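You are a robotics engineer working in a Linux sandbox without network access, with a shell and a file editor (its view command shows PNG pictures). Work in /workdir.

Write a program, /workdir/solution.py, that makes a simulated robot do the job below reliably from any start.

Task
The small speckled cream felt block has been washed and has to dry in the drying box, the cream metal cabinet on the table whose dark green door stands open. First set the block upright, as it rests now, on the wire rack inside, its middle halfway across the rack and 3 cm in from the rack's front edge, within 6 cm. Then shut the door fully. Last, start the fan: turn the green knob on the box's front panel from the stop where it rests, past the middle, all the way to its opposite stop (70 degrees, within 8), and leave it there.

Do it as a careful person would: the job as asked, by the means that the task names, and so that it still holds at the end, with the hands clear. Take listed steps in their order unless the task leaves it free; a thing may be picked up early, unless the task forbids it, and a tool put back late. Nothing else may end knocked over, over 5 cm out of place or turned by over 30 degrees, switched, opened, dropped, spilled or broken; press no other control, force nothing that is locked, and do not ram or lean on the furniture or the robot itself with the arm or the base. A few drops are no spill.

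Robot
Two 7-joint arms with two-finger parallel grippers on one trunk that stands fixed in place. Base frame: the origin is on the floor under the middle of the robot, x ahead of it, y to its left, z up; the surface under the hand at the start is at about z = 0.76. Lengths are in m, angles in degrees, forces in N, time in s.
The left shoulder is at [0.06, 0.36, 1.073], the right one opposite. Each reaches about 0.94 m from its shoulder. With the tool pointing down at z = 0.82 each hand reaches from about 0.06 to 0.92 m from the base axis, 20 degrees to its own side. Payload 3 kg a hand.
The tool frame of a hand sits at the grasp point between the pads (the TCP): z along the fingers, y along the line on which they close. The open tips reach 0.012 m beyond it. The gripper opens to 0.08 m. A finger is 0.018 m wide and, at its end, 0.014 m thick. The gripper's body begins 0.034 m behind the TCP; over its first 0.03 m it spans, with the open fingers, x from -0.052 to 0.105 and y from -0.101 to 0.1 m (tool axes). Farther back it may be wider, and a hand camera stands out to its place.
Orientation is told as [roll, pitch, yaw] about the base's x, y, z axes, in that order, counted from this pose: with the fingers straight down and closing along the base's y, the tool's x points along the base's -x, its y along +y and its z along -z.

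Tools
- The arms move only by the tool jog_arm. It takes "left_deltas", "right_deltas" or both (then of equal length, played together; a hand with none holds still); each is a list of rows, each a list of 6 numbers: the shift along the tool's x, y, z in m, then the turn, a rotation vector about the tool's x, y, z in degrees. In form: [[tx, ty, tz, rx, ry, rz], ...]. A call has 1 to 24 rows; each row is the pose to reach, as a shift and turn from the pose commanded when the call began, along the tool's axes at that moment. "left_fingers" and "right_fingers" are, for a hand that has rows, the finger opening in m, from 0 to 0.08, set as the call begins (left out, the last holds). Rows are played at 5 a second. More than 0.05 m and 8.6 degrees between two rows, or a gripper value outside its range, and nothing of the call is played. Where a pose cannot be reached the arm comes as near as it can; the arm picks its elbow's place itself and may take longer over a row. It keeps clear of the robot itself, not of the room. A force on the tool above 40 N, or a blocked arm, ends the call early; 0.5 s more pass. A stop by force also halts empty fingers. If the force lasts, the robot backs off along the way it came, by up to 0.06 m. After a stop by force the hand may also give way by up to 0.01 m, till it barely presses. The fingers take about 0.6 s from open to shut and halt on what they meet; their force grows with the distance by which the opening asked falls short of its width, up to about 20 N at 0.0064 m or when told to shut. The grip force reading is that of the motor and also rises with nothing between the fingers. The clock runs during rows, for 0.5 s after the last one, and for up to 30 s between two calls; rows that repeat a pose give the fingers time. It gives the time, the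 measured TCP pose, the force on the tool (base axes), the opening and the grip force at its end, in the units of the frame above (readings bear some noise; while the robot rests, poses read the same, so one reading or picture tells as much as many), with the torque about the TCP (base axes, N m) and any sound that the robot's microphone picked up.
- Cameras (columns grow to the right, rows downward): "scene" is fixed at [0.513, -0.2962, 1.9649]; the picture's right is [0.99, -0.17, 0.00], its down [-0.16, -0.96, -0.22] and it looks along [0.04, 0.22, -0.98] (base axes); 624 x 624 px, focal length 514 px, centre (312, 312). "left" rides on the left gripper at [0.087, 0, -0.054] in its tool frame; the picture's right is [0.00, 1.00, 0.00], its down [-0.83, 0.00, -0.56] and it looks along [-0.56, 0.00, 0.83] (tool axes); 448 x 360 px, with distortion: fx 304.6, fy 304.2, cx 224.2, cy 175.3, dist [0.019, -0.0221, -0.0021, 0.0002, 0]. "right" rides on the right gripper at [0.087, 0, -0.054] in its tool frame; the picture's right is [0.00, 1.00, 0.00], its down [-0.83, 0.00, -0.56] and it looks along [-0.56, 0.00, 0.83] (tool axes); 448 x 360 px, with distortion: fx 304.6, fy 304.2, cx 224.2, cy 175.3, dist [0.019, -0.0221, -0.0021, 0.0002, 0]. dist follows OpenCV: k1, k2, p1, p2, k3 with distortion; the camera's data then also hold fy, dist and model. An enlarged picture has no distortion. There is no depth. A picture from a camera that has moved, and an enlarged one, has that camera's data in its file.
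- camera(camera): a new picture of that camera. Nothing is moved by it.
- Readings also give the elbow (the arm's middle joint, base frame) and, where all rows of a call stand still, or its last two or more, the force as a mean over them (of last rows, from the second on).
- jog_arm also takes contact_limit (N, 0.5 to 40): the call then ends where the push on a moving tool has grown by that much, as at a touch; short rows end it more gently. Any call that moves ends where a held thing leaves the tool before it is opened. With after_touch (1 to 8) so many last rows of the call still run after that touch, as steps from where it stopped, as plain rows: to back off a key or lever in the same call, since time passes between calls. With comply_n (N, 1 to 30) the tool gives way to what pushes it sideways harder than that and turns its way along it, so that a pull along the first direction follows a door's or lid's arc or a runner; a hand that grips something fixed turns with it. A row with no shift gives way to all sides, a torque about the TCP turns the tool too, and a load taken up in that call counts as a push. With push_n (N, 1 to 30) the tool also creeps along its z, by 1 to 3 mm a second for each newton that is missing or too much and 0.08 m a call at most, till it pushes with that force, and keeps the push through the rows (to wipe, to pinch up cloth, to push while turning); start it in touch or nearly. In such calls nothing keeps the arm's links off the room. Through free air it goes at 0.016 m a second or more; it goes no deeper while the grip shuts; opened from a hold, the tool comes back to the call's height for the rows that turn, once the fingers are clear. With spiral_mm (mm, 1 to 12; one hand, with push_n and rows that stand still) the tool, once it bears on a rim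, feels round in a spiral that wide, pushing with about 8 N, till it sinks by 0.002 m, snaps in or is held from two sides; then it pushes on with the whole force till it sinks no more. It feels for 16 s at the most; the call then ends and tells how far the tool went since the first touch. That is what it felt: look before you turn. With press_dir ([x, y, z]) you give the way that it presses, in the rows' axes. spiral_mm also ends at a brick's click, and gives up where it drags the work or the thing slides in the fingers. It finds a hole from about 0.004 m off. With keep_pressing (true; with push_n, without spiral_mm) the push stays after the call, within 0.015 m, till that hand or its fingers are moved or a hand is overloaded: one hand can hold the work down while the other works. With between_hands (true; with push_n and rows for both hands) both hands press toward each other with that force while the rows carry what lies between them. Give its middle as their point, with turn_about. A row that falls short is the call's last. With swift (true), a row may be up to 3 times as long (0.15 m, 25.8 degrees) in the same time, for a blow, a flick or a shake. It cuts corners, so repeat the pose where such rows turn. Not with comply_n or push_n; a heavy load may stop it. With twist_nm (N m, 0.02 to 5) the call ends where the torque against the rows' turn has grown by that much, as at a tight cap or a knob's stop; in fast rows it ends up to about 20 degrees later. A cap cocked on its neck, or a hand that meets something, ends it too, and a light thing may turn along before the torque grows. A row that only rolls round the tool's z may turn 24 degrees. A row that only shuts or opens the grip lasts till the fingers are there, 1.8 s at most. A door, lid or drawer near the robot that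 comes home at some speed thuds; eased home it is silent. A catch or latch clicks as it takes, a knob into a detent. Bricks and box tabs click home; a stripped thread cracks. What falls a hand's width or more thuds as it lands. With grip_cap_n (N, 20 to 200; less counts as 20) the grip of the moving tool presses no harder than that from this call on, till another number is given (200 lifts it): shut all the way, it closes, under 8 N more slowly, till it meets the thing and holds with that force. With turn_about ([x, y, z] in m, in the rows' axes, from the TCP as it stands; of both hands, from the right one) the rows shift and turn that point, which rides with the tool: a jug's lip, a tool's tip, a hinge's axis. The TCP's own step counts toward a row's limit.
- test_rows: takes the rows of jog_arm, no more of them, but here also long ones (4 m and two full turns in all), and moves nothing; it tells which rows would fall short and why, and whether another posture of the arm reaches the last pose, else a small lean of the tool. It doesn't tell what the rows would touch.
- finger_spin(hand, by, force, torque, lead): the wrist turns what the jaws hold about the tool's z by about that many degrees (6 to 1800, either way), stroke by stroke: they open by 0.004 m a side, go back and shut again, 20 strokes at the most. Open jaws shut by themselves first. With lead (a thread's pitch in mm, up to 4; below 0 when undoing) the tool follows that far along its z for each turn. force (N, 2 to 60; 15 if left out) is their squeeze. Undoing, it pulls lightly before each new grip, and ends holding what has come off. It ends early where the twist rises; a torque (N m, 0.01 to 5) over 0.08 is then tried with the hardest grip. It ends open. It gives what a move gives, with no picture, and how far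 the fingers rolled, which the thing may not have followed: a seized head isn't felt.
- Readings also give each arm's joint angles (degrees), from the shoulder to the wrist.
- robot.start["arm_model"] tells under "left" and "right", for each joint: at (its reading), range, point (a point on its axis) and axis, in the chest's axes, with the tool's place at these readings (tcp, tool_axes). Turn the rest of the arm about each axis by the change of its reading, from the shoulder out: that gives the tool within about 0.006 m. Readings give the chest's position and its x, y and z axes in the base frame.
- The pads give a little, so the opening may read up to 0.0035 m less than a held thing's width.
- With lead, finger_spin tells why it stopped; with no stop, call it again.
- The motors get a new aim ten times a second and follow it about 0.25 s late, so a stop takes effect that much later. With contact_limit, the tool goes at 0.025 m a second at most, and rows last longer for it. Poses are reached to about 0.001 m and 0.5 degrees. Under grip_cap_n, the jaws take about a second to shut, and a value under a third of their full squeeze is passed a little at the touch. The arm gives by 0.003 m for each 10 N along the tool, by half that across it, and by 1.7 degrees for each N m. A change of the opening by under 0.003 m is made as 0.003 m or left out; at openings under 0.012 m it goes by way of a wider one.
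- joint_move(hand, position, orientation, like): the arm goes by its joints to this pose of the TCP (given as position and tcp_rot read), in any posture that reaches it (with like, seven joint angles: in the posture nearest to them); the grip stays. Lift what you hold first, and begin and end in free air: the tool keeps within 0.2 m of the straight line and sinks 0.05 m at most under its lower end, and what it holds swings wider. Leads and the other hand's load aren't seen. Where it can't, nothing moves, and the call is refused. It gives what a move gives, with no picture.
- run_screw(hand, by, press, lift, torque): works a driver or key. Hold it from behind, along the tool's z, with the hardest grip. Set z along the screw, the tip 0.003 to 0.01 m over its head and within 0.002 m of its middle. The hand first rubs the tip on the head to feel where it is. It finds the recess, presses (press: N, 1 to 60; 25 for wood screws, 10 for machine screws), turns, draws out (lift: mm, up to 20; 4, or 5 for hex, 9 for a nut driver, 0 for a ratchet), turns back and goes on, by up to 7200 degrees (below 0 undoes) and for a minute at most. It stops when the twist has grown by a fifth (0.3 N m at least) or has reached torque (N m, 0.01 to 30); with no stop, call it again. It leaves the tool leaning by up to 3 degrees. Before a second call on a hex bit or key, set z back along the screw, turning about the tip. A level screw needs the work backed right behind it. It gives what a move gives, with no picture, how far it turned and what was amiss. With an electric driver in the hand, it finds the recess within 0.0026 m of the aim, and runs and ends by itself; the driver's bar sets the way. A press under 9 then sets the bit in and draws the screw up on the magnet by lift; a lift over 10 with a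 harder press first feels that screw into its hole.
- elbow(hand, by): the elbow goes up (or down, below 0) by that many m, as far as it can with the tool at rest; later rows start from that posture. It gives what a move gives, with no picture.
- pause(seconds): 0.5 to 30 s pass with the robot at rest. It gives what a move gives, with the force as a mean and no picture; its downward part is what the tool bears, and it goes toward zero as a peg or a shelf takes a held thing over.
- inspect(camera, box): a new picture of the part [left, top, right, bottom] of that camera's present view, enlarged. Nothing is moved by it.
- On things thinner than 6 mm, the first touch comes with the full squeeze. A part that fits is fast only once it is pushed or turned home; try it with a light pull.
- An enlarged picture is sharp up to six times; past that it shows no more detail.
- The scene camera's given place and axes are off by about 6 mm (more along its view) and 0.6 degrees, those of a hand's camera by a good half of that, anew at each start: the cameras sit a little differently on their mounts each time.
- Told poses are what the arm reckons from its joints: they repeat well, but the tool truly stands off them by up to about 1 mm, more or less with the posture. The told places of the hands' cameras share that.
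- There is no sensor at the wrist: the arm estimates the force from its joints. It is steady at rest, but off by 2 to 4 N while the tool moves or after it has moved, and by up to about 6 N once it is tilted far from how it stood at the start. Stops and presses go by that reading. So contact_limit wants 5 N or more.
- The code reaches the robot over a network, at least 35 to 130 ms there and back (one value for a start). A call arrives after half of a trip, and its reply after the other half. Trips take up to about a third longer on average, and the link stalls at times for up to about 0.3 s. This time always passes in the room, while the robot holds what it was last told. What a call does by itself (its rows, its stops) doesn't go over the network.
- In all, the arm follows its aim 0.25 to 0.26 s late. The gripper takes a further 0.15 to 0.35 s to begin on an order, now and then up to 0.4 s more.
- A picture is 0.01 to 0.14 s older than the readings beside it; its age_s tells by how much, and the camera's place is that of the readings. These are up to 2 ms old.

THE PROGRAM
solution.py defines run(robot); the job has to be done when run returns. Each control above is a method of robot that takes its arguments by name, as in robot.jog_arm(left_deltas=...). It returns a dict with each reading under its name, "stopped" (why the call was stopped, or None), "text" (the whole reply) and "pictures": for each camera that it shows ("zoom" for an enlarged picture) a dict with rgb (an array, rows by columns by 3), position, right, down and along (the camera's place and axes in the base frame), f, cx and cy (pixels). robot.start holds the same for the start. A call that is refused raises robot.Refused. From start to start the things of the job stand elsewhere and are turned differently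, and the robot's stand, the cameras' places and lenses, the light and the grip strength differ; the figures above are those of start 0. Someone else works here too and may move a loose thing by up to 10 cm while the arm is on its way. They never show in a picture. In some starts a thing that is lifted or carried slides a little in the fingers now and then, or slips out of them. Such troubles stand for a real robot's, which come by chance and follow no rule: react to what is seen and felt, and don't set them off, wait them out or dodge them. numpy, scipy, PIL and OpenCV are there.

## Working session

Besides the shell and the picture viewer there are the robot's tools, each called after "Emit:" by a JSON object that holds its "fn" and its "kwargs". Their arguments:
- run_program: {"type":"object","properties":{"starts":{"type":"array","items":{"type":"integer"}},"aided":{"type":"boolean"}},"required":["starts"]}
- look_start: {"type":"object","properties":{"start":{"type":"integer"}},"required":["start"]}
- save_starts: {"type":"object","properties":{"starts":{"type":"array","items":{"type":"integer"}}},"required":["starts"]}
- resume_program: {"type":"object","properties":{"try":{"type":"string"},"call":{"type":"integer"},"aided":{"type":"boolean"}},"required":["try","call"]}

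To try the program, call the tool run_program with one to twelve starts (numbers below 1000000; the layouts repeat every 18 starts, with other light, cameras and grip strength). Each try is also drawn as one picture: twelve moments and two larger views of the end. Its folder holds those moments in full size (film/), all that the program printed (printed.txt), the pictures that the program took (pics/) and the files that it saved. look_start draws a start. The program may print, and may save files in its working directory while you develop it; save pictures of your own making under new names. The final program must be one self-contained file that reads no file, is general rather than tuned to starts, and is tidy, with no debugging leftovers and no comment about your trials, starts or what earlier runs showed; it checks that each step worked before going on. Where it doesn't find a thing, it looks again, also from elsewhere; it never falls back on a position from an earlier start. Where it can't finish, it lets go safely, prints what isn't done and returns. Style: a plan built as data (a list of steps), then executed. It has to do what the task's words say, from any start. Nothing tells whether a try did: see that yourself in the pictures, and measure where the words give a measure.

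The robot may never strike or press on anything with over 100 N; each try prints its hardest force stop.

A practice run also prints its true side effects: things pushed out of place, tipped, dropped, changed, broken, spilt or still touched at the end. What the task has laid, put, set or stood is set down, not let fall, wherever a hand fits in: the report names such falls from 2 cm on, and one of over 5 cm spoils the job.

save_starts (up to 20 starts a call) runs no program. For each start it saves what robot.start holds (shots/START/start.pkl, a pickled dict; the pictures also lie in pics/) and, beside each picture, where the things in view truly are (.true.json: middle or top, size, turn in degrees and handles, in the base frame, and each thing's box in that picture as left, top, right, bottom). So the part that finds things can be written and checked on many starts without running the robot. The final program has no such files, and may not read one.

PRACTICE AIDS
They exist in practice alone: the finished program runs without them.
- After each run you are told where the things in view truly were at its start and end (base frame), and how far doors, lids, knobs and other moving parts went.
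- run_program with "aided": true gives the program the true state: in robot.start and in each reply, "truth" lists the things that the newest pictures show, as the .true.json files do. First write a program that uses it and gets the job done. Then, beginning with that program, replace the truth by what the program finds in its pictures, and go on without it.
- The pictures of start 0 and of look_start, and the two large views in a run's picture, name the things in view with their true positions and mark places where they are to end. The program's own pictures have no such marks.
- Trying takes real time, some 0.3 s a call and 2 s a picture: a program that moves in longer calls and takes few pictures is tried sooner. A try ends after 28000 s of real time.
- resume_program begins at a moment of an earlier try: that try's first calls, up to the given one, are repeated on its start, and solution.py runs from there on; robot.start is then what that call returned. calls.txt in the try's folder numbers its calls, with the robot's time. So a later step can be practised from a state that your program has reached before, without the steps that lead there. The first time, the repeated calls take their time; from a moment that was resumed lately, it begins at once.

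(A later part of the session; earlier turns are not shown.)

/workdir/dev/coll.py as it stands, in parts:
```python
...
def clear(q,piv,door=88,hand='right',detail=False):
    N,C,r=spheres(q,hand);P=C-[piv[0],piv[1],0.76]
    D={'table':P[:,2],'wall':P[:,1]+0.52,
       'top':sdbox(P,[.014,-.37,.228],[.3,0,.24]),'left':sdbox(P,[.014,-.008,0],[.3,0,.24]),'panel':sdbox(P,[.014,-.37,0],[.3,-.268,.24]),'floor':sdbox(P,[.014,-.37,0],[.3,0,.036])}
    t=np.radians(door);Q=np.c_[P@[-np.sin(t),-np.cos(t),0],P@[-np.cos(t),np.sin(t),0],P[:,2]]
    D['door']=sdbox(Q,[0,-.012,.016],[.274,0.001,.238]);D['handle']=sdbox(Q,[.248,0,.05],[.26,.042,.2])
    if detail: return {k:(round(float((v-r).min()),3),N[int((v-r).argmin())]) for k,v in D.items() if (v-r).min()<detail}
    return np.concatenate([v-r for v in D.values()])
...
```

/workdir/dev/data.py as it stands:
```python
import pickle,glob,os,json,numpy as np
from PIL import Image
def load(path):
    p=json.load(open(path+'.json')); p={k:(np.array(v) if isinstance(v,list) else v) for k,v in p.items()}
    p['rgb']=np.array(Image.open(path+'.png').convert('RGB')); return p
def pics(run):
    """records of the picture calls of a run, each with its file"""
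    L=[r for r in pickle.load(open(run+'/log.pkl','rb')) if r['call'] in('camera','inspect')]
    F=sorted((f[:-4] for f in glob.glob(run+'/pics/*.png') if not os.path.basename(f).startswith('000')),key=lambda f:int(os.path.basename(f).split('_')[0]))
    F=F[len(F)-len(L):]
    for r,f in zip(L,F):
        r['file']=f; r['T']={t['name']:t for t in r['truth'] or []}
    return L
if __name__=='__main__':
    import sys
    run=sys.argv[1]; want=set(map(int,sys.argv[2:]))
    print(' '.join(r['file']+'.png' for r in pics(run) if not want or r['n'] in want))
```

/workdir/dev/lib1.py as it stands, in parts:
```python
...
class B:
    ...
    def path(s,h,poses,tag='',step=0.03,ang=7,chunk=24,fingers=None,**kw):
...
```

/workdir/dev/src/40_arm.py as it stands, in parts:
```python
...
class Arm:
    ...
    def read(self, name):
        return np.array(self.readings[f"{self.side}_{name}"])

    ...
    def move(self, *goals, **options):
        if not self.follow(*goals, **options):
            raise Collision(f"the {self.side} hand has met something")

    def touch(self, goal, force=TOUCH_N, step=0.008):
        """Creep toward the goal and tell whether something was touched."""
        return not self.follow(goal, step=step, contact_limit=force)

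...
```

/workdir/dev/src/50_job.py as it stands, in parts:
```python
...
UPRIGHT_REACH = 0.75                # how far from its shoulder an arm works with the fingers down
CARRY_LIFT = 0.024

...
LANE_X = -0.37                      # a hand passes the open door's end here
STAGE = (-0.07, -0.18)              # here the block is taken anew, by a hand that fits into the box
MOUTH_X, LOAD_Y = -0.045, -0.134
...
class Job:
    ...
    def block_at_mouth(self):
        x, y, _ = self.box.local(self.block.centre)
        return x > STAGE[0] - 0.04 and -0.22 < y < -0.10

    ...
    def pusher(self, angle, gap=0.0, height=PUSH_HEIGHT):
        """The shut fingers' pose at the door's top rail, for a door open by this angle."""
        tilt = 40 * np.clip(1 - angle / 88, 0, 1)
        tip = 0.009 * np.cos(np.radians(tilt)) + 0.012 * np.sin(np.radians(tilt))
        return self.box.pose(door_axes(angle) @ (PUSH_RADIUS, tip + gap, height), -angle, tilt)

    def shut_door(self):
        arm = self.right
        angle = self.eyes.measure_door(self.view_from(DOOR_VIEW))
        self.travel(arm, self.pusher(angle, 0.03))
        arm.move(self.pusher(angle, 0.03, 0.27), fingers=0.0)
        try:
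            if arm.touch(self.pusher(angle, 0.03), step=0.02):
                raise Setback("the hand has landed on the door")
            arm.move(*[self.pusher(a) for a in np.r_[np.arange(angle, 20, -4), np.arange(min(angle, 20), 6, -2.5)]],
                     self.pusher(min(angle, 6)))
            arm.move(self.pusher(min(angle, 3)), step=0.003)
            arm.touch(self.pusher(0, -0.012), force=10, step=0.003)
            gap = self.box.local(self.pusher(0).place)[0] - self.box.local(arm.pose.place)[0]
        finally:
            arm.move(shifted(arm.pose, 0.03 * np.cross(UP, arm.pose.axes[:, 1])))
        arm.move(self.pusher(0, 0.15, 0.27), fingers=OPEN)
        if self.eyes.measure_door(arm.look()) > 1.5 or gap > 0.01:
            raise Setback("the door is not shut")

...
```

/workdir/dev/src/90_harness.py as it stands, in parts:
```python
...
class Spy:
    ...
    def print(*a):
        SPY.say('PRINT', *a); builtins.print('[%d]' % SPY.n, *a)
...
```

```bash
cd /workdir; for s in 3 12; do grep -m1 -B4 -A3 "stops so far" runs/009_start$s/log.txt | cut -c1-260; echo; done; sed -n '/^ 7[2-9] /,/^ 9[0-9] /p' runs/009_start3/log.txt | cut -c1-200; cat > dev/chk.py <<'E'
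import sys,pickle
sys.path.insert(0,'/workdir/dev')
from coll import *
from data import pics
for run in sys.argv[2:]:
    L=pickle.load(open(run+'/log.pkl','rb'));O=None;door=88;q0={}
    for r in L:
        for t in r.get('truth') or []:
            if t['name']=='drying box door' and O is None: O=t['pivot']
    for r in L:
        if 'q' not in r: continue
        h=r['hand'];q=np.array(r['q']);W={}
        if 'shut_door' in r['tag'] and r['call']=='jog_arm' and 'lean_out' not in r['tag']: door=0; q0[h]=q; continue
        for t in (np.linspace(0,1,15) if r['call']=='joint_move' and h in q0 else [1]):
            qq=q0.get(h,q)*(1-t)+q*t
            for k,v in clear(qq,O,door,h,detail=float(sys.argv[1])).items():
                if k not in W or v[0]<W[k][0]: W[k]=(v[0],v[1],round(float(t),1))
        q0[h]=q
        if 'knob' in r['tag']: W.pop('handle',None)
        if W: print(run[5:],r['n'],r['tag'],r['call'][:3],q.round().astype(int),W)
E
python3 dev/chk.py 0.012 runs/009_start*
```

```text
 34 close_on_block:435<take_from_above:457 jog t=40 r [ 0.376 -0.166  0.777] [ 30  15   0 159  -3   6  34] F[0.4, -0.1, 2.3] op 0.0395 
 35 carry:462<stage_block:483          jog t=42 r [ 0.376 -0.166  0.801] [ 30  10   1 160  -2  10  33] F[-0.2, -1.3, 0.0] op 0.0395 
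 36 carry:467<stage_block:483          jog t=43 r [ 0.376 -0.238  0.801] [ 21   6   0 166   0   7  22] F[0.1, 0.8, -0.2] op 0.0395 
 37 carry:467<stage_block:483          jog t=44 r [ 0.376 -0.312  0.8  ] [ 11   5  -2 169   2   6   7] F[0.2, -0.8, 0.1] op 0.0395 
 38 carry:467<stage_block:483          jog t=46 r [ 0.467 -0.313  0.8  ] [  8  13  -1 153   2  14   1] F[0.4, -1.0, 3.7] op 0.0000 ['stops so far: 1, the hardest at 40 N', 'stopped in row 5 (right hand): the force on the tool passed its limit ']
 39 pause op 0.0801 0.03
      PRINT Could not bring the block to the box: the block has slipped out of the fingers.
 40 set_down:355<withdraw:360          jog t=49 r [ 0.467 -0.313  0.8  ] [  8  13  -2 153   2  14   1] F[-1.0, 0.4, 0.9] op 0.0801 ['stops so far: 1, the hardest at 40 N']

 57 shut_door:623                      jog t=80 r [ 0.675 -0.251  1.029] [ 12  15  -2 105   0  60  98] F[0.0, 1.2, -0.5] op 0.0000 
 58 shut_door:625                      jog t=83 r [ 0.675 -0.251  0.985] [ 12  18  -2 108   1  54  97] F[0.9, 1.2, 0.3] op 0.0000 
 59 shut_door:627                      jog t=88 r [ 0.857 -0.5    0.984] [-22  40  13  89 -14  15   4] F[-0.2, 4.8, 1.8] op 0.0000 
 60 shut_door:629                      jog t=90 r [ 0.87  -0.501  0.985] [-24  42  17  86 -13  15  -1] F[1.7, 3.0, 3.7] op 0.0000 ['heard: click']
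 61 shut_door:630                      jog t=91 r [ 0.881 -0.502  0.985] [-25  45  18  83 -13  16  -3] F[-0.8, 4.1, 1.9] op 0.0097 ['stops so far: 1, the hardest at 40 N', 'stopped in row 6 (right hand): the force on the tool passed its limit ']
 62 shut_door:633                      jog t=92 r [ 0.852 -0.5    0.984] [-27  40  19  92 -12  12  -3] F[0.7, 4.6, 2.2] op 0.0000 ['stops so far: 1, the hardest at 40 N']
 63 shut_door:634                      jog t=94 r [ 0.731 -0.503  1.031] [-48  19  37 121  -3   5 -14] F[0.4, 3.1, 3.0] op 0.0799 ['stops so far: 1, the hardest at 40 N']
 64 shut_door:635                      camera {'camera': 'right'}

 72 pause op 0.0801 0.0395
 73 load_block:596                     jog t=98 r [ 0.701 -0.266  0.837] [   5   36   -3  124  -25  -21 -165] F[-0.6, -2.9, 2.4] op 0.0392 ['stops so far: 1, the hardest at 40 N']
 74 set_down:354<load_block:597        jog t=100 r [ 0.701 -0.266  0.792] [   8   43   -5  122  -23  -25 -165] F[0.3, -1.6, 1.9] op 0.0392 ['stops so far: 1, the hardest at 40 N', 'stopped in row 8 (r
 75 pause op 0.0801 0.0392
 76 set_down:355<load_block:597        jog t=103 r [ 0.701 -0.266  0.792] [   8   43   -5  122  -23  -25 -165] F[0.6, -1.2, 1.0] op 0.0792 ['stops so far: 1, the hardest at 40 N']
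      PRINT Could not set the block on the rack: the block has met something on its way in.
 77 look_leaning:543<aim_at_block:577  jog t=104 r [ 0.701 -0.266  0.792] [   8   43   -5  122  -23  -25 -165] F[0.6, -1.1, 0.9] op 0.0792 ['stops so far: 1, the hardest at 40 N']
 78 look_leaning:545<aim_at_block:577  jog t=105 r [ 0.668 -0.275  0.82 ] [   9   36   -7  130  -24  -27 -165] F[-1.4, -1.5, -0.4] op 0.0792 ['stops so far: 1, the hardest at 40 N']
 79 see_block:408<look_leaning:546     camera {'camera': 'right'}
      block [0.706, -0.266, 0.774] 15.0 0 [0.05, 0.04, 0.028] local [-0.04  -0.134  0.014]
 80 take_leaning:554<load_block:583    jog t=106 r [ 0.665 -0.276  0.82 ] [   9   36   -7  131  -23  -27 -165] F[-1.2, -1.9, -0.1] op 0.0792 ['stops so far: 1, the hardest at 40 N']
 81 take_leaning:555<load_block:583    jog t=109 r [ 0.698 -0.269  0.779] [   8   45   -6  121  -24  -27 -164] F[-0.7, -0.4, 2.2] op 0.0792 ['stops so far: 1, the hardest at 40 N']
 82 close_on_block:435<take_leaning:557 jog t=111 r [ 0.698 -0.269  0.779] [   9   45   -6  121  -24  -27 -164] F[-0.3, -0.6, 2.6] op 0.0395 ['stops so far: 1, the hardest at 40 N']
 83 load_block:591                     jog t=112 r [ 0.701 -0.266  0.832] [   7   37   -5  124  -27  -22 -162] F[-1.1, -0.7, 1.0] op 0.0297 ['stops so far: 1, the hardest at 40 N', 'stopped in row 4 (
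 84 pause op 0.0801 0.0
      PRINT Could not set the block on the rack: the block has slipped out of the fingers.
 85 look_leaning:543<aim_at_block:577  jog t=115 r [ 0.702 -0.266  0.832] [   7   37   -5  124  -27  -22 -162] F[-1.1, -0.8, 0.9] op 0.0798 ['stops so far: 1, the hardest at 40 N']
 86 look_leaning:545<aim_at_block:577  jog t=116 r [ 0.668 -0.275  0.821] [  10   36   -9  130  -25  -28 -163] F[0.1, -1.6, 2.1] op 0.0798 ['stops so far: 1, the hardest at 40 N']
 87 see_block:408<look_leaning:546     camera {'camera': 'right'}
      block [0.696, -0.273, 0.774] 16.0 0 [0.05, 0.04, 0.028] local [-0.05  -0.141  0.014]
 88 look_leaning:545<aim_at_block:577  jog t=117 r [ 0.655 -0.284  0.821] [   8   35   -8  132  -28  -29 -163] F[0.9, -1.7, 2.3] op 0.0798 ['stops so far: 1, the hardest at 40 N']
 89 see_block:408<look_leaning:546     camera {'camera': 'right'}
      block [0.696, -0.273, 0.774] 16.0 0 [0.05, 0.04, 0.028] local [-0.05  -0.141  0.014]
 90 take_leaning:554<load_block:583    jog t=118 r [ 0.655 -0.285  0.82 ] [   9   35   -9  132  -27  -29 -164] F[-0.9, -1.4, 2.6] op 0.0798 ['stops so far: 1, the hardest at 40 N']
009_start12 27 carry:467<stage_block:483 jog [  1  44 -11  97  12  41 -26] {'door': (0.009, 'l5', 1.0)}
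009_start12 28 carry:467<stage_block:483 jog [ -1  62 -11  61  11  57 -27] {'door': (0.012, 'l5', 1.0)}
009_start12 29 set_down:354<carry:468 jog [ -1  64 -11  60  11  56 -27] {'door': (0.01, 'l5', 1.0)}
009_start12 31 set_down:355<carry:468 jog [ -1  64 -11  61  11  56 -27] {'door': (0.011, 'l5', 1.0)}
009_start13 24 carry:467<stage_block:483 jog [-16  23  -6 135   6  22 -33] {'door': (0.008, 'l5', 1.0)}
009_start13 25 carry:467<stage_block:483 jog [-14  33  -6 115   6  32 -34] {'door': (-0.0, 'l5', 1.0)}
009_start13 26 carry:467<stage_block:483 jog [-13  46  -4  90   5  43 -34] {'door': (0.007, 'l5', 1.0)}
009_start13 27 set_down:354<carry:468 jog [-13  49  -4  90   5  41 -34] {'door': (0.005, 'l5', 1.0)}
009_start13 29 set_down:355<carry:468 jog [-14  49  -4  90   5  41 -35] {'door': (0.005, 'l5', 1.0)}
```

```bash
cd /workdir; python3 - <<'E'
s=open('dev/src/50_job.py').read()
s=s.replace("CARRY_LIFT = 0.024","CARRY_LIFT = 0.034")
s=s.replace("STAGE = (-0.07, -0.18) ","STAGE = (-0.07, -0.21) ")
s=s.replace("-0.22 < y < -0.10","-0.24 < y < -0.10")
s=s.replace("arm.touch(self.pusher(0, -0.012), force=10, step=0.003)","arm.move(self.pusher(0, 0.006), step=0.002)\n            arm.touch(self.pusher(0, -0.003), force=6, step=0.001)")
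open('dev/src/50_job.py','w').write(s)
E
cat > build.sh <<'E'
#!/bin/bash
cd /workdir/dev/src
case $1 in
truth) cat 10_head.py 30_eyes_truth.py 40_arm.py 50_job.py 60_plan.py 90_harness.py;;
dev) cat 10_head.py 20_view.py 25_box.py 27_block.py 30_eyes.py 40_arm.py 50_job.py 60_plan.py 90_harness.py $2;;
final) cat 10_head.py 20_view.py 25_box.py 27_block.py 30_eyes.py 40_arm.py 50_job.py 60_plan.py;;
esac > /workdir/solution.py
cd /workdir; python3 -c "import solution"
E
mv build.sh dev/; chmod +x dev/build.sh; dev/build.sh truth; grep -A12 "knob -35" runs/009_start8/log.txt | cut -c1-220
```

```text
      knob -35.0
 94 turn_knob:679                      jog t=138 r [ 0.813 -0.353  0.84 ] [  55   78  -59  101 -156   49   22] F[-0.9, -0.7, 0.9] op 0.0498 
 95 turn_knob:680                      jog t=139 r [ 0.832 -0.354  0.84 ] [  52   79  -59   96 -156   47   21] F[-0.2, -1.7, 1.6] op 0.0498 
 96 turn_knob:683                      jog t=141 r [ 0.832 -0.354  0.839] [  52   79  -59   96 -156   47   21] F[0.3, 0.4, 2.1] op 0.0312 
 97 turn_knob:685                      jog t=146 r [ 0.832 -0.354  0.839] [  43   66  -47   97 -162   53   57] F[-4.0, 2.6, 1.5] op 0.0312 
 98 turn_knob:687                      jog t=147 r [ 0.832 -0.354  0.839] [  43   66  -47   97 -162   53   57] F[-1.0, -0.7, 1.7] op 0.0503 
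 99 turn_knob:679                      jog t=149 r [ 0.813 -0.355  0.841] [  54   76  -57  101 -156   50   26] F[-0.9, -2.7, 1.6] op 0.0503 
100 turn_knob:680                      jog t=151 r [ 0.832 -0.354  0.84 ] [  51   76  -57   96 -157   48   26] F[-0.5, -1.8, 2.5] op 0.0503 
101 turn_knob:683                      jog t=152 r [ 0.832 -0.354  0.84 ] [  51   76  -57   96 -157   48   26] F[0.4, -0.9, 2.6] op 0.0312 
102 turn_knob:685                      jog t=155 r [ 0.831 -0.354  0.84 ] [  46   70  -51   97 -160   50   43] F[1.0, -1.6, 1.2] op 0.0312 ['stopped in row 12 (right hand): the torque grew by the amount asked; t']
103 turn_knob:687                      jog t=156 r [ 0.831 -0.354  0.84 ] [  46   70  -51   97 -160   50   43] F[0.6, -1.7, 1.2] op 0.0503 
104 turn_knob:688                      jog t=157 r [ 0.811 -0.355  0.84 ] [  49   68  -51  102 -160   53   43] F[0.6, -2.1, 0.7] op 0.0503 
105 read_knob:669<turn_knob:689        jog t=158 r [ 0.783 -0.353  0.84 ] [  53   68  -53  109 -159   56   39] F[0.2, -0.8, 2.8] op 0.0800 
```

Emit:
{"fn": "run_program", "kwargs": {"starts": [1,2,7,9,10,11,16,17], "aided": true}}

```text
start 1: the program ran to its end; ended at 138 s after 87 calls; force stops 0; side effects: none; picture: runs/010_start1/film.png
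truly, at the start (base frame, m): felt block middle [0.423, 0.072, 0.774], turned 144.0 degrees; drying box rack top [1.02, -0.22, 0.802], turned -90.0 degrees; drying box door middle [0.752, -0.092, 0.887], turned to 88.0 degrees (shut 0.0, open 110.0); drying box knob middle [0.894, -0.404, 0.84], turned to -35.0 degrees (shut -35.0, open 35.0); drying box plug middle [0.82, -0.598, 0.92], turned -180.0 degrees
truly, at the end (base frame, m): felt block middle [0.958, -0.214, 0.816], turned -165.0 degrees; drying box rack top [1.02, -0.22, 0.802], turned -90.0 degrees; drying box door middle [0.901, -0.226, 0.887], turned to -0.0 degrees (shut 0.0, open 110.0); drying box knob middle [0.894, -0.404, 0.84], turned to 34.1 degrees (shut -35.0, open 35.0); drying box cord middle [0.872, -0.54, 0.791]; drying box plug middle [0.82, -0.598, 0.92], turned -180.0 degrees; cork facing middle [0.47, 0.45, 0.761], turned -90.0 degrees; drying box fan middle [1.161, -0.215, 0.895], turned to 77091.9 degrees (shut 0.0, open 360.0)
truly, parts that move: drying box door turns from 0 (shut) to 110 (open) degrees: 88 at the start, -0 to 88 on the way, -0 at the end; drying box knob turns from -35 (shut) to 35 (open) degrees: -35 at the start, -35 to 34.1 on the way, 34.1 at the end; drying box fan turns from 0 (shut) to 360 (open) degrees: 0 at the start, 0 to 77091.9 on the way, 77091.9 at the end; press plate slides from 0 (shut) to 14 (open) mm: -0 at the start, -0 to -0 on the way, -0 at the end; press ram slides from 0 (shut) to 36 (open) mm: 0 at the start, 0 to 0 on the way, 0 at the end; press screw turns from 0 (shut) to 1620 (open) degrees: 0 at the start, 0 to 0 on the way, 0 at the end
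[87] The block is on the rack, the door is shut and the knob is at its far stop.
calls 87 sim time 138.2 cpu 2

start 2: the program ran to its end; ended at 128 s after 86 calls; force stops 0; side effects: none; picture: runs/010_start2/film.png
truly, at the start (base frame, m): felt block middle [0.368, 0.151, 0.774], turned -130.0 degrees; drying box rack top [0.97, -0.27, 0.802], turned -90.0 degrees; drying box door middle [0.702, -0.142, 0.887], turned to 88.0 degrees (shut 0.0, open 110.0); drying box knob middle [0.844, -0.454, 0.84], turned to -35.0 degrees (shut -35.0, open 35.0); wooden plaque middle [0.645, 0.07, 0.768], turned -81.0 degrees; berry coaster middle [0.655, 0.255, 0.767], turned -10.0 degrees; sponge middle [0.8, -0.005, 0.776]; wax tin middle [0.8, 0.195, 0.77], turned -90.0 degrees; blue flower coaster middle [0.62, 0.365, 0.767], turned -50.0 degrees; mixing cup middle [0.782, 0.308, 0.795], turned -90.0 degrees
truly, at the end (base frame, m): felt block middle [0.91, -0.265, 0.816], turned -164.0 degrees; drying box rack top [0.97, -0.27, 0.802], turned -90.0 degrees; drying box door middle [0.851, -0.276, 0.887], turned to -0.0 degrees (shut 0.0, open 110.0); drying box knob middle [0.844, -0.454, 0.84], turned to 33.0 degrees (shut -35.0, open 35.0); drying box cord middle [0.822, -0.59, 0.791]; drying box plug middle [0.77, -0.648, 0.92], turned -180.0 degrees; old plaque middle [0.42, 0.565, 0.769], turned -90.0 degrees; cork facing middle [0.42, 0.4, 0.761], turned -90.0 degrees; drying box fan middle [1.111, -0.265, 0.895], turned to 73262.6 degrees (shut 0.0, open 360.0)
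truly, parts that move: drying box door turns from 0 (shut) to 110 (open) degrees: 88 at the start, -0 to 88 on the way, -0 at the end; drying box knob turns from -35 (shut) to 35 (open) degrees: -35 at the start, -35 to 33 on the way, 33 at the end; drying box fan turns from 0 (shut) to 360 (open) degrees: 0 at the start, 0 to 73262.6 on the way, 73262.6 at the end; press plate slides from 0 (shut) to 14 (open) mm: -0 at the start, -0 to -0 on the way, -0 at the end; press ram slides from 0 (shut) to 36 (open) mm: 0 at the start, 0 to 0 on the way, 0 at the end; press screw turns from 0 (shut) to 1620 (open) degrees: 0 at the start, 0 to 0 on the way, 0 at the end
[86] The block is on the rack, the door is shut and the knob is at its far stop.
calls 86 sim time 128.4 cpu 2

start 7: the program ran to its end; ended at 171 s after 120 calls; force stops 0; side effects: none; picture: runs/010_start7/film.png
truly, at the start (base frame, m): felt block middle [0.482, 0.215, 0.774], turned -153.0 degrees; drying box rack top [1.02, -0.37, 0.802], turned -90.0 degrees; drying box door middle [0.752, -0.242, 0.887], turned to 88.0 degrees (shut 0.0, open 110.0); drying box knob middle [0.894, -0.554, 0.84], turned to -35.0 degrees (shut -35.0, open 35.0); wooden plaque middle [0.695, -0.03, 0.768], turned -81.0 degrees; sponge middle [0.85, -0.105, 0.776]; berry coaster middle [0.705, 0.155, 0.767], turned -10.0 degrees; wax tin middle [0.85, 0.095, 0.77], turned -90.0 degrees; mixing cup middle [0.832, 0.208, 0.795], turned -90.0 degrees; blue flower coaster middle [0.67, 0.265, 0.767], turned -50.0 degrees
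truly, at the end (base frame, m): felt block middle [0.959, -0.363, 0.816], turned -165.0 degrees; drying box rack top [1.02, -0.37, 0.802], turned -90.0 degrees; drying box door middle [0.901, -0.376, 0.887], turned to -0.0 degrees (shut 0.0, open 110.0); drying box knob middle [0.894, -0.554, 0.84], turned to 35.0 degrees (shut -35.0, open 35.0); drying box cord middle [0.872, -0.69, 0.791]; drying box plug middle [0.82, -0.748, 0.92], turned -180.0 degrees; old plaque middle [0.47, 0.465, 0.769], turned -90.0 degrees; drying box fan middle [1.161, -0.365, 0.895], turned to 87987.6 degrees (shut 0.0, open 360.0)
truly, parts that move: drying box door turns from 0 (shut) to 110 (open) degrees: 88 at the start, -0 to 88 on the way, -0 at the end; drying box knob turns from -35 (shut) to 35 (open) degrees: -35 at the start, -35 to 35 on the way, 35 at the end; drying box fan turns from 0 (shut) to 360 (open) degrees: 0 at the start, 0 to 87987.6 on the way, 87987.6 at the end; press plate slides from 0 (shut) to 14 (open) mm: -0 at the start, -0 to -0 on the way, -0 at the end; press screw turns from 0 (shut) to 1620 (open) degrees: 0 at the start, 0 to 0 on the way, 0 at the end
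[20] Could not bring the block to the box: the block has slipped out of the fingers.
[42] Could not bring the block to the box: the block has slipped out of the fingers.
[120] The block is on the rack, the door is shut and the knob is at its far stop.
calls 120 sim time 170.7 cpu 2

start 9: the program ran to its end; ended at 146 s after 102 calls; force stops 0; side effects: none; picture: runs/010_start9/film.png
truly, at the start (base frame, m): felt block middle [0.425, -0.064, 0.774], turned 32.0 degrees; drying box rack top [0.87, -0.47, 0.802], turned -90.0 degrees; drying box door middle [0.602, -0.342, 0.887], turned to 88.0 degrees (shut 0.0, open 110.0); drying box knob middle [0.744, -0.654, 0.84], turned to -35.0 degrees (shut -35.0, open 35.0); wooden plaque middle [0.545, -0.13, 0.768], turned -81.0 degrees; berry coaster middle [0.555, 0.055, 0.767], turned -10.0 degrees; blue flower coaster middle [0.52, 0.165, 0.767], turned -50.0 degrees; cork facing middle [0.32, 0.2, 0.761], turned -90.0 degrees; wax tin middle [0.7, -0.005, 0.77], turned -90.0 degrees; mixing cup middle [0.682, 0.108, 0.795], turned -90.0 degrees; sponge middle [0.7, -0.205, 0.776]
truly, at the end (base frame, m): felt block middle [0.81, -0.463, 0.816], turned 15.0 degrees; drying box rack top [0.87, -0.47, 0.802], turned -90.0 degrees; drying box door middle [0.751, -0.476, 0.887], turned to -0.0 degrees (shut 0.0, open 110.0); drying box knob middle [0.744, -0.654, 0.84], turned to 34.3 degrees (shut -35.0, open 35.0); drying box cord middle [0.722, -0.79, 0.791]; drying box fan middle [1.011, -0.465, 0.895], turned to 76930.1 degrees (shut 0.0, open 360.0)
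truly, parts that move: drying box door turns from 0 (shut) to 110 (open) degrees: 88 at the start, -0 to 88 on the way, -0 at the end; drying box knob turns from -35 (shut) to 35 (open) degrees: -35 at the start, -35 to 34.3 on the way, 34.3 at the end; drying box fan turns from 0 (shut) to 360 (open) degrees: 0 at the start, 0 to 76930.1 on the way, 76930.1 at the end; press plate slides from 0 (shut) to 14 (open) mm: -0 at the start, -0 to -0 on the way, -0 at the end; press ram slides from 0 (shut) to 36 (open) mm: 0 at the start, 0 to 0 on the way, 0 at the end; press screw turns from 0 (shut) to 1620 (open) degrees: 0 at the start, 0 to 0 on the way, 0 at the end
[25] Could not bring the block to the box: the block has slipped out of the fingers.
[102] The block is on the rack, the door is shut and the knob is at its far stop.
calls 102 sim time 146.4 cpu 2

start 10: the program ran to its end; ended at 138 s after 87 calls; force stops 0; side effects: none; picture: runs/010_start10/film.png
truly, at the start (base frame, m): felt block middle [0.458, 0.261, 0.774], turned -82.0 degrees; drying box door middle [0.752, -0.092, 0.887], turned to 88.0 degrees (shut 0.0, open 110.0); drying box knob middle [0.894, -0.404, 0.84], turned to -35.0 degrees (shut -35.0, open 35.0); wooden plaque middle [0.695, 0.12, 0.768], turned -81.0 degrees; berry coaster middle [0.705, 0.305, 0.767], turned -10.0 degrees; drying box plug middle [0.82, -0.598, 0.92], turned -180.0 degrees; sponge middle [0.85, 0.045, 0.776]; blue flower coaster middle [0.67, 0.415, 0.767], turned -50.0 degrees
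truly, at the end (base frame, m): felt block middle [0.959, -0.213, 0.816], turned -75.0 degrees; drying box rack top [1.02, -0.22, 0.802], turned -90.0 degrees; drying box door middle [0.901, -0.226, 0.887], turned to -0.0 degrees (shut 0.0, open 110.0); drying box knob middle [0.894, -0.404, 0.84], turned to 34.5 degrees (shut -35.0, open 35.0); drying box cord middle [0.872, -0.54, 0.791]; drying box plug middle [0.82, -0.598, 0.92], turned -180.0 degrees; cork facing middle [0.47, 0.45, 0.761], turned -90.0 degrees; drying box fan middle [1.161, -0.215, 0.895], turned to 75959.3 degrees (shut 0.0, open 360.0)
truly, parts that move: drying box door turns from 0 (shut) to 110 (open) degrees: 88 at the start, -0 to 88 on the way, -0 at the end; drying box knob turns from -35 (shut) to 35 (open) degrees: -35 at the start, -35 to 34.5 on the way, 34.5 at the end; drying box fan turns from 0 (shut) to 360 (open) degrees: 0 at the start, 0 to 75959.3 on the way, 75959.3 at the end; press plate slides from 0 (shut) to 14 (open) mm: -0 at the start, -0 to -0 on the way, -0 at the end; press ram slides from 0 (shut) to 36 (open) mm: 0 at the start, 0 to 0 on the way, 0 at the end; press screw turns from 0 (shut) to 1620 (open) degrees: 0 at the start, 0 to 0 on the way, 0 at the end
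[46] Could not set the block on the rack: the right hand has fallen short.
[87] The block is on the rack, the door is shut and the knob is at its far stop.
calls 87 sim time 137.7 cpu 2

start 11: the program ran to its end; ended at 148 s after 99 calls; force stops 1, the hardest at 40 N; side effects: none; picture: runs/010_start11/film.png
truly, at the start (base frame, m): felt block middle [0.459, 0.252, 0.774], turned -161.0 degrees; drying box rack top [0.92, -0.22, 0.802], turned -90.0 degrees; drying box door middle [0.652, -0.092, 0.887], turned to 88.0 degrees (shut 0.0, open 110.0); drying box knob middle [0.794, -0.404, 0.84], turned to -35.0 degrees (shut -35.0, open 35.0); drying box plug middle [0.72, -0.598, 0.92], turned 180.0 degrees; wooden plaque middle [0.595, 0.12, 0.768], turned -81.0 degrees; drying box cord middle [0.771, -0.54, 0.791]; berry coaster middle [0.605, 0.305, 0.767], turned -10.0 degrees; sponge middle [0.75, 0.045, 0.776]; wax tin middle [0.75, 0.245, 0.77], turned -90.0 degrees
truly, at the end (base frame, m): felt block middle [0.859, -0.215, 0.816], turned -165.0 degrees; drying box rack top [0.92, -0.22, 0.802], turned -90.0 degrees; drying box door middle [0.801, -0.226, 0.887], turned to -0.0 degrees (shut 0.0, open 110.0); drying box knob middle [0.794, -0.404, 0.84], turned to 35.0 degrees (shut -35.0, open 35.0); drying box cord middle [0.771, -0.54, 0.791]; drying box plug middle [0.72, -0.598, 0.92], turned 180.0 degrees; plain coaster middle [0.595, 0.54, 0.767], turned -90.0 degrees; blue flower coaster middle [0.57, 0.415, 0.767], turned -50.0 degrees; drying box fan middle [1.061, -0.215, 0.895], turned to 77145.9 degrees (shut 0.0, open 360.0)
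truly, parts that move: drying box door turns from 0 (shut) to 110 (open) degrees: 88 at the start, -0 to 88 on the way, -0 at the end; drying box knob turns from -35 (shut) to 35 (open) degrees: -35 at the start, -35 to 35 on the way, 35 at the end; drying box fan turns from 0 (shut) to 360 (open) degrees: 0 at the start, 0 to 77145.9 on the way, 77145.9 at the end; press plate slides from 0 (shut) to 14 (open) mm: -0 at the start, -0 to -0 on the way, -0 at the end; press ram slides from 0 (shut) to 36 (open) mm: 0 at the start, 0 to 0 on the way, 0 at the end; press screw turns from 0 (shut) to 1620 (open) degrees: 0 at the start, 0 to 0 on the way, 0 at the end
[46] Could not set the block on the rack: the block has slid in the fingers.
[99] The block is on the rack, the door is shut and the knob is at its far stop.
calls 99 sim time 148.2 cpu 2

start 16: the program ran to its end; ended at 166 s after 118 calls; force stops 0; side effects: none; picture: runs/010_start16/film.png
truly, at the start (base frame, m): felt block middle [0.434, 0.111, 0.774], turned 134.0 degrees; drying box rack top [0.97, -0.27, 0.802], turned -90.0 degrees; drying box door middle [0.702, -0.142, 0.887], turned to 88.0 degrees (shut 0.0, open 110.0); drying box knob middle [0.844, -0.454, 0.84], turned to -35.0 degrees (shut -35.0, open 35.0); wooden plaque middle [0.645, 0.07, 0.768], turned -81.0 degrees; sponge middle [0.8, -0.005, 0.776]; berry coaster middle [0.655, 0.255, 0.767], turned -10.0 degrees; drying box plug middle [0.77, -0.648, 0.92], turned -180.0 degrees
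truly, at the end (base frame, m): felt block middle [0.91, -0.263, 0.816], turned -165.0 degrees; drying box rack top [0.97, -0.27, 0.802], turned -90.0 degrees; drying box door middle [0.851, -0.276, 0.887], turned to -0.0 degrees (shut 0.0, open 110.0); drying box knob middle [0.844, -0.454, 0.84], turned to 35.0 degrees (shut -35.0, open 35.0); drying box cord middle [0.822, -0.59, 0.791]; drying box plug middle [0.77, -0.648, 0.92], turned -180.0 degrees; drying box fan middle [1.111, -0.265, 0.895], turned to 79680.8 degrees (shut 0.0, open 360.0)
truly, parts that move: drying box door turns from 0 (shut) to 110 (open) degrees: 88 at the start, -0 to 88 on the way, -0 at the end; drying box knob turns from -35 (shut) to 35 (open) degrees: -35 at the start, -35 to 35 on the way, 35 at the end; press plate slides from 0 (shut) to 14 (open) mm: -0 at the start, -0 to -0 on the way, -0 at the end; drying box fan turns from 0 (shut) to 360 (open) degrees: 0 at the start, 0 to 79680.8 on the way, 79680.8 at the end
[25] Could not bring the block to the box: the block has slipped out of the fingers.
[43] Could not bring the block to the box: the block has slipped out of the fingers.
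[118] The block is on the rack, the door is shut and the knob is at its far stop.
calls 118 sim time 166.3 cpu 3

start 17: the program ran to its end; ended at 153 s after 103 calls; force stops 0; side effects: none; picture: runs/010_start17/film.png
truly, at the start (base frame, m): felt block middle [0.426, 0.068, 0.774], turned 15.0 degrees; drying box door middle [0.702, -0.242, 0.887], turned to 88.0 degrees (shut 0.0, open 110.0); drying box knob middle [0.844, -0.554, 0.84], turned to -35.0 degrees (shut -35.0, open 35.0); wooden plaque middle [0.645, -0.03, 0.768], turned -81.0 degrees; berry coaster middle [0.655, 0.155, 0.767], turned -10.0 degrees; sponge middle [0.8, -0.105, 0.776]; wax tin middle [0.8, 0.095, 0.77], turned -90.0 degrees; blue flower coaster middle [0.62, 0.265, 0.767], turned -50.0 degrees; drying box plug middle [0.77, -0.748, 0.92], turned 180.0 degrees; mixing cup middle [0.782, 0.208, 0.795], turned -90.0 degrees; cork facing middle [0.42, 0.3, 0.761], turned -90.0 degrees
truly, at the end (base frame, m): felt block middle [0.91, -0.364, 0.816], turned 15.0 degrees; drying box rack top [0.97, -0.37, 0.802], turned -90.0 degrees; drying box door middle [0.851, -0.376, 0.887], turned to -0.0 degrees (shut 0.0, open 110.0); drying box knob middle [0.844, -0.554, 0.84], turned to 33.7 degrees (shut -35.0, open 35.0); drying box cord middle [0.821, -0.69, 0.791]; drying box plug middle [0.77, -0.748, 0.92], turned 180.0 degrees; old plaque middle [0.42, 0.465, 0.769], turned -90.0 degrees; 34 mm flat brush middle [0.528, 0.602, 0.774], turned -155.0 degrees; drying box fan middle [1.111, -0.365, 0.895], turned to 79626.9 degrees (shut 0.0, open 360.0)
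truly, parts that move: drying box door turns from 0 (shut) to 110 (open) degrees: 88 at the start, -0 to 88 on the way, -0 at the end; drying box knob turns from -35 (shut) to 35 (open) degrees: -35 at the start, -35 to 33.7 on the way, 33.7 at the end; press plate slides from 0 (shut) to 14 (open) mm: -0 at the start, -0 to -0 on the way, -0 at the end; press ram slides from 0 (shut) to 36 (open) mm: 0 at the start, 0 to 0 on the way, 0 at the end; press screw turns from 0 (shut) to 1620 (open) degrees: 0 at the start, 0 to 0 on the way, 0 at the end; drying box fan turns from 0 (shut) to 360 (open) degrees: 0 at the start, 0 to 79626.9 on the way, 79626.9 at the end
[25] Could not bring the block to the box: the block has slipped out of the fingers.
[103] The block is on the rack, the door is shut and the knob is at its far stop.
calls 103 sim time 153.3 cpu 2
```

```bash
cd /workdir; ls; ls dev dev/src; cat dev/build.sh; cat dev/src/10_head.py
```

```text
dev
pics
runs
shots
solution.py
start0
tab.py
dev:
aid1.py
base.py
build.sh
chk.py
coll.py
data.py
kin.py
lib1.py
mont.py
src
t1.py
t2.py
t3.py
t4.py
t5.py
t6.py
vis.py

dev/src:
10_head.py
30_eyes_truth.py
40_arm.py
50_job.py
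60_plan.py
90_harness.py
#!/bin/bash
cd /workdir/dev/src
case $1 in
truth) cat 10_head.py 30_eyes_truth.py 40_arm.py 50_job.py 60_plan.py 90_harness.py;;
dev) cat 10_head.py 20_view.py 25_box.py 27_block.py 30_eyes.py 40_arm.py 50_job.py 60_plan.py 90_harness.py $2;;
final) cat 10_head.py 20_view.py 25_box.py 27_block.py 30_eyes.py 40_arm.py 50_job.py 60_plan.py;;
esac > /workdir/solution.py
cd /workdir; python3 -c "import solution"
"""Dry the felt block: set it on the rack of the drying box, shut the door, start the fan.

Lengths are in m, angles in degrees. The box's frame has its origin on the table under the
door's hinge, x into the box, y to the left and z up.
"""
from collections import namedtuple
from itertools import product

import cv2
import numpy as np
from scipy.optimize import least_squares, minimize
from scipy.spatial.transform import Rotation

TABLE_Z = 0.76
TRAVEL_Z = TABLE_Z + 0.33           # a hand at this height passes over everything on the table
UP = np.array([0.0, 0.0, 1.0])
FINGERS_DOWN = np.diag([-1.0, 1.0, -1.0])
OPEN = 0.08
TOUCH_N = 8

BLOCK_SIZE = (0.05, 0.04, 0.028)
RACK_HEIGHT = 0.042
RACK_GOAL = (0.064, -0.138)         # halfway across the rack, 3 cm in from its front edge
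KNOB_Y, KNOB_Z = -0.322, 0.08
KNOB_FACE_X = -0.011
KNOB_WIDTH = 0.032
KNOB_STOP = 35                      # each stop lies this far from the middle

# Solids as (lowest corner, highest corner): the box's walls in its own frame, the door's parts
# in the door's frame (along the door from the hinge, outward, up).
WALLS = [((0.014, -0.368, 0.228), (0.294, 0.002, 0.240)),
         ((0.014, -0.008, 0.012), (0.294, 0.002, 0.240)),
         ((0.014, -0.368, 0.012), (0.294, -0.268, 0.240))]
DOOR_PARTS = [((0.0, -0.012, 0.016), (0.274, 0.0, 0.238)),
              ((0.248, 0.0, 0.05), (0.260, 0.042, 0.20))]

# Spheres (x, y, z, radius) in the tool frame that cover fingers, gripper, camera and wrist.
HAND = np.array([(0, y, z, 0.014) for y in (-0.045, 0.045) for z in (0.0, -0.02)]
                + [(0, y, z, 0.021) for y in np.linspace(-0.082, 0.082, 7) for z in (-0.053, -0.09)]
                + [(-0.04, 0, z, 0.017) for z in (-0.055, -0.075)]
                + [(0.094, 0, -0.066, 0.024)]
                + [(0, 0, z, 0.05) for z in (-0.13, -0.17, -0.21, -0.25)])

Pose = namedtuple("Pose", "place axes")
Block = namedtuple("Block", "centre yaw size")


class Setback(Exception):
    """A step has not worked."""


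class Collision(Setback):
    """A move through what should be free air has been stopped."""


# ---------------------------------------------------------------------------------- geometry

def wrap(angle, period=360):
    return (angle + period / 2) % period - period / 2


def spin(axis, angle):
    return Rotation.from_euler(axis, angle, degrees=True).as_matrix()


def tool_axes(heading, tilt=0, roll=0):
    """Fingers leaning by tilt toward heading; the camera trails at roll 0 and leads at 180."""
    return spin("z", heading) @ spin("y", -tilt) @ FINGERS_DOWN @ spin("z", roll)


def turn_between(a, b):
    """The rotation vector from axes a to axes b, told in a."""
    return Rotation.from_matrix(a.T @ b).as_rotvec(degrees=True)


def shifted(pose, by):
    return Pose(pose.place + by, pose.axes)


def at_height(pose, z):
    return shifted(pose, UP * (z - pose.place[2]))


def backed(pose, distance):
    return shifted(pose, -distance * pose.axes[:, 2])


def between(a, b, step, turn):
    """Evenly spaced poses from a (left out) to b."""
    rotation = turn_between(a.axes, b.axes)
    count = int(max(np.linalg.norm(b.place - a.place) / step, np.linalg.norm(rotation) / turn)) + 1
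    return [Pose(a.place + (b.place - a.place) * t,
                 a.axes @ Rotation.from_rotvec(rotation * t, degrees=True).as_matrix())
            for t in np.arange(1, count + 1) / count]


def hand_spheres(pose):
    return pose.place + HAND[:, :3] @ pose.axes.T


def door_axes(angle):
    """Columns: along the door, outward and up, in the box's frame."""
    s, c = np.sin(np.radians(angle)), np.cos(np.radians(angle))
    return np.array([[-s, -c, 0], [-c, s, 0], [0, 0, 1]])


def distance_to(points, solids):
    return np.min([np.linalg.norm(points - np.clip(points, low, high), axis=1)
                   for low, high in solids], axis=0)


class Box(namedtuple("Box", "x y yaw door")):
    """Where the drying box stands and how far its door is open."""

    def point(self, local):
        return np.asarray(local) @ spin("z", self.yaw).T + (self.x, self.y, TABLE_Z)

    def local(self, point):
        return (np.asarray(point) - (self.x, self.y, TABLE_Z)) @ spin("z", self.yaw)

    def pose(self, local, heading=0, tilt=0, roll=0):
        return Pose(self.point(local), tool_axes(self.yaw + heading, tilt, roll))

    def holds(self, point):
        x, y, _ = self.local(point)
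        return 0.014 < x < 0.294 and -0.268 < y < -0.008

    def clearance(self, pose):
        """The least gap between a hand at this pose and the box or its door."""
        points = self.local(hand_spheres(pose))
        gaps = np.minimum(distance_to(points, WALLS),
                          distance_to(points @ door_axes(self.door), DOOR_PARTS))
        return np.min(gaps - HAND[:, 3])
```

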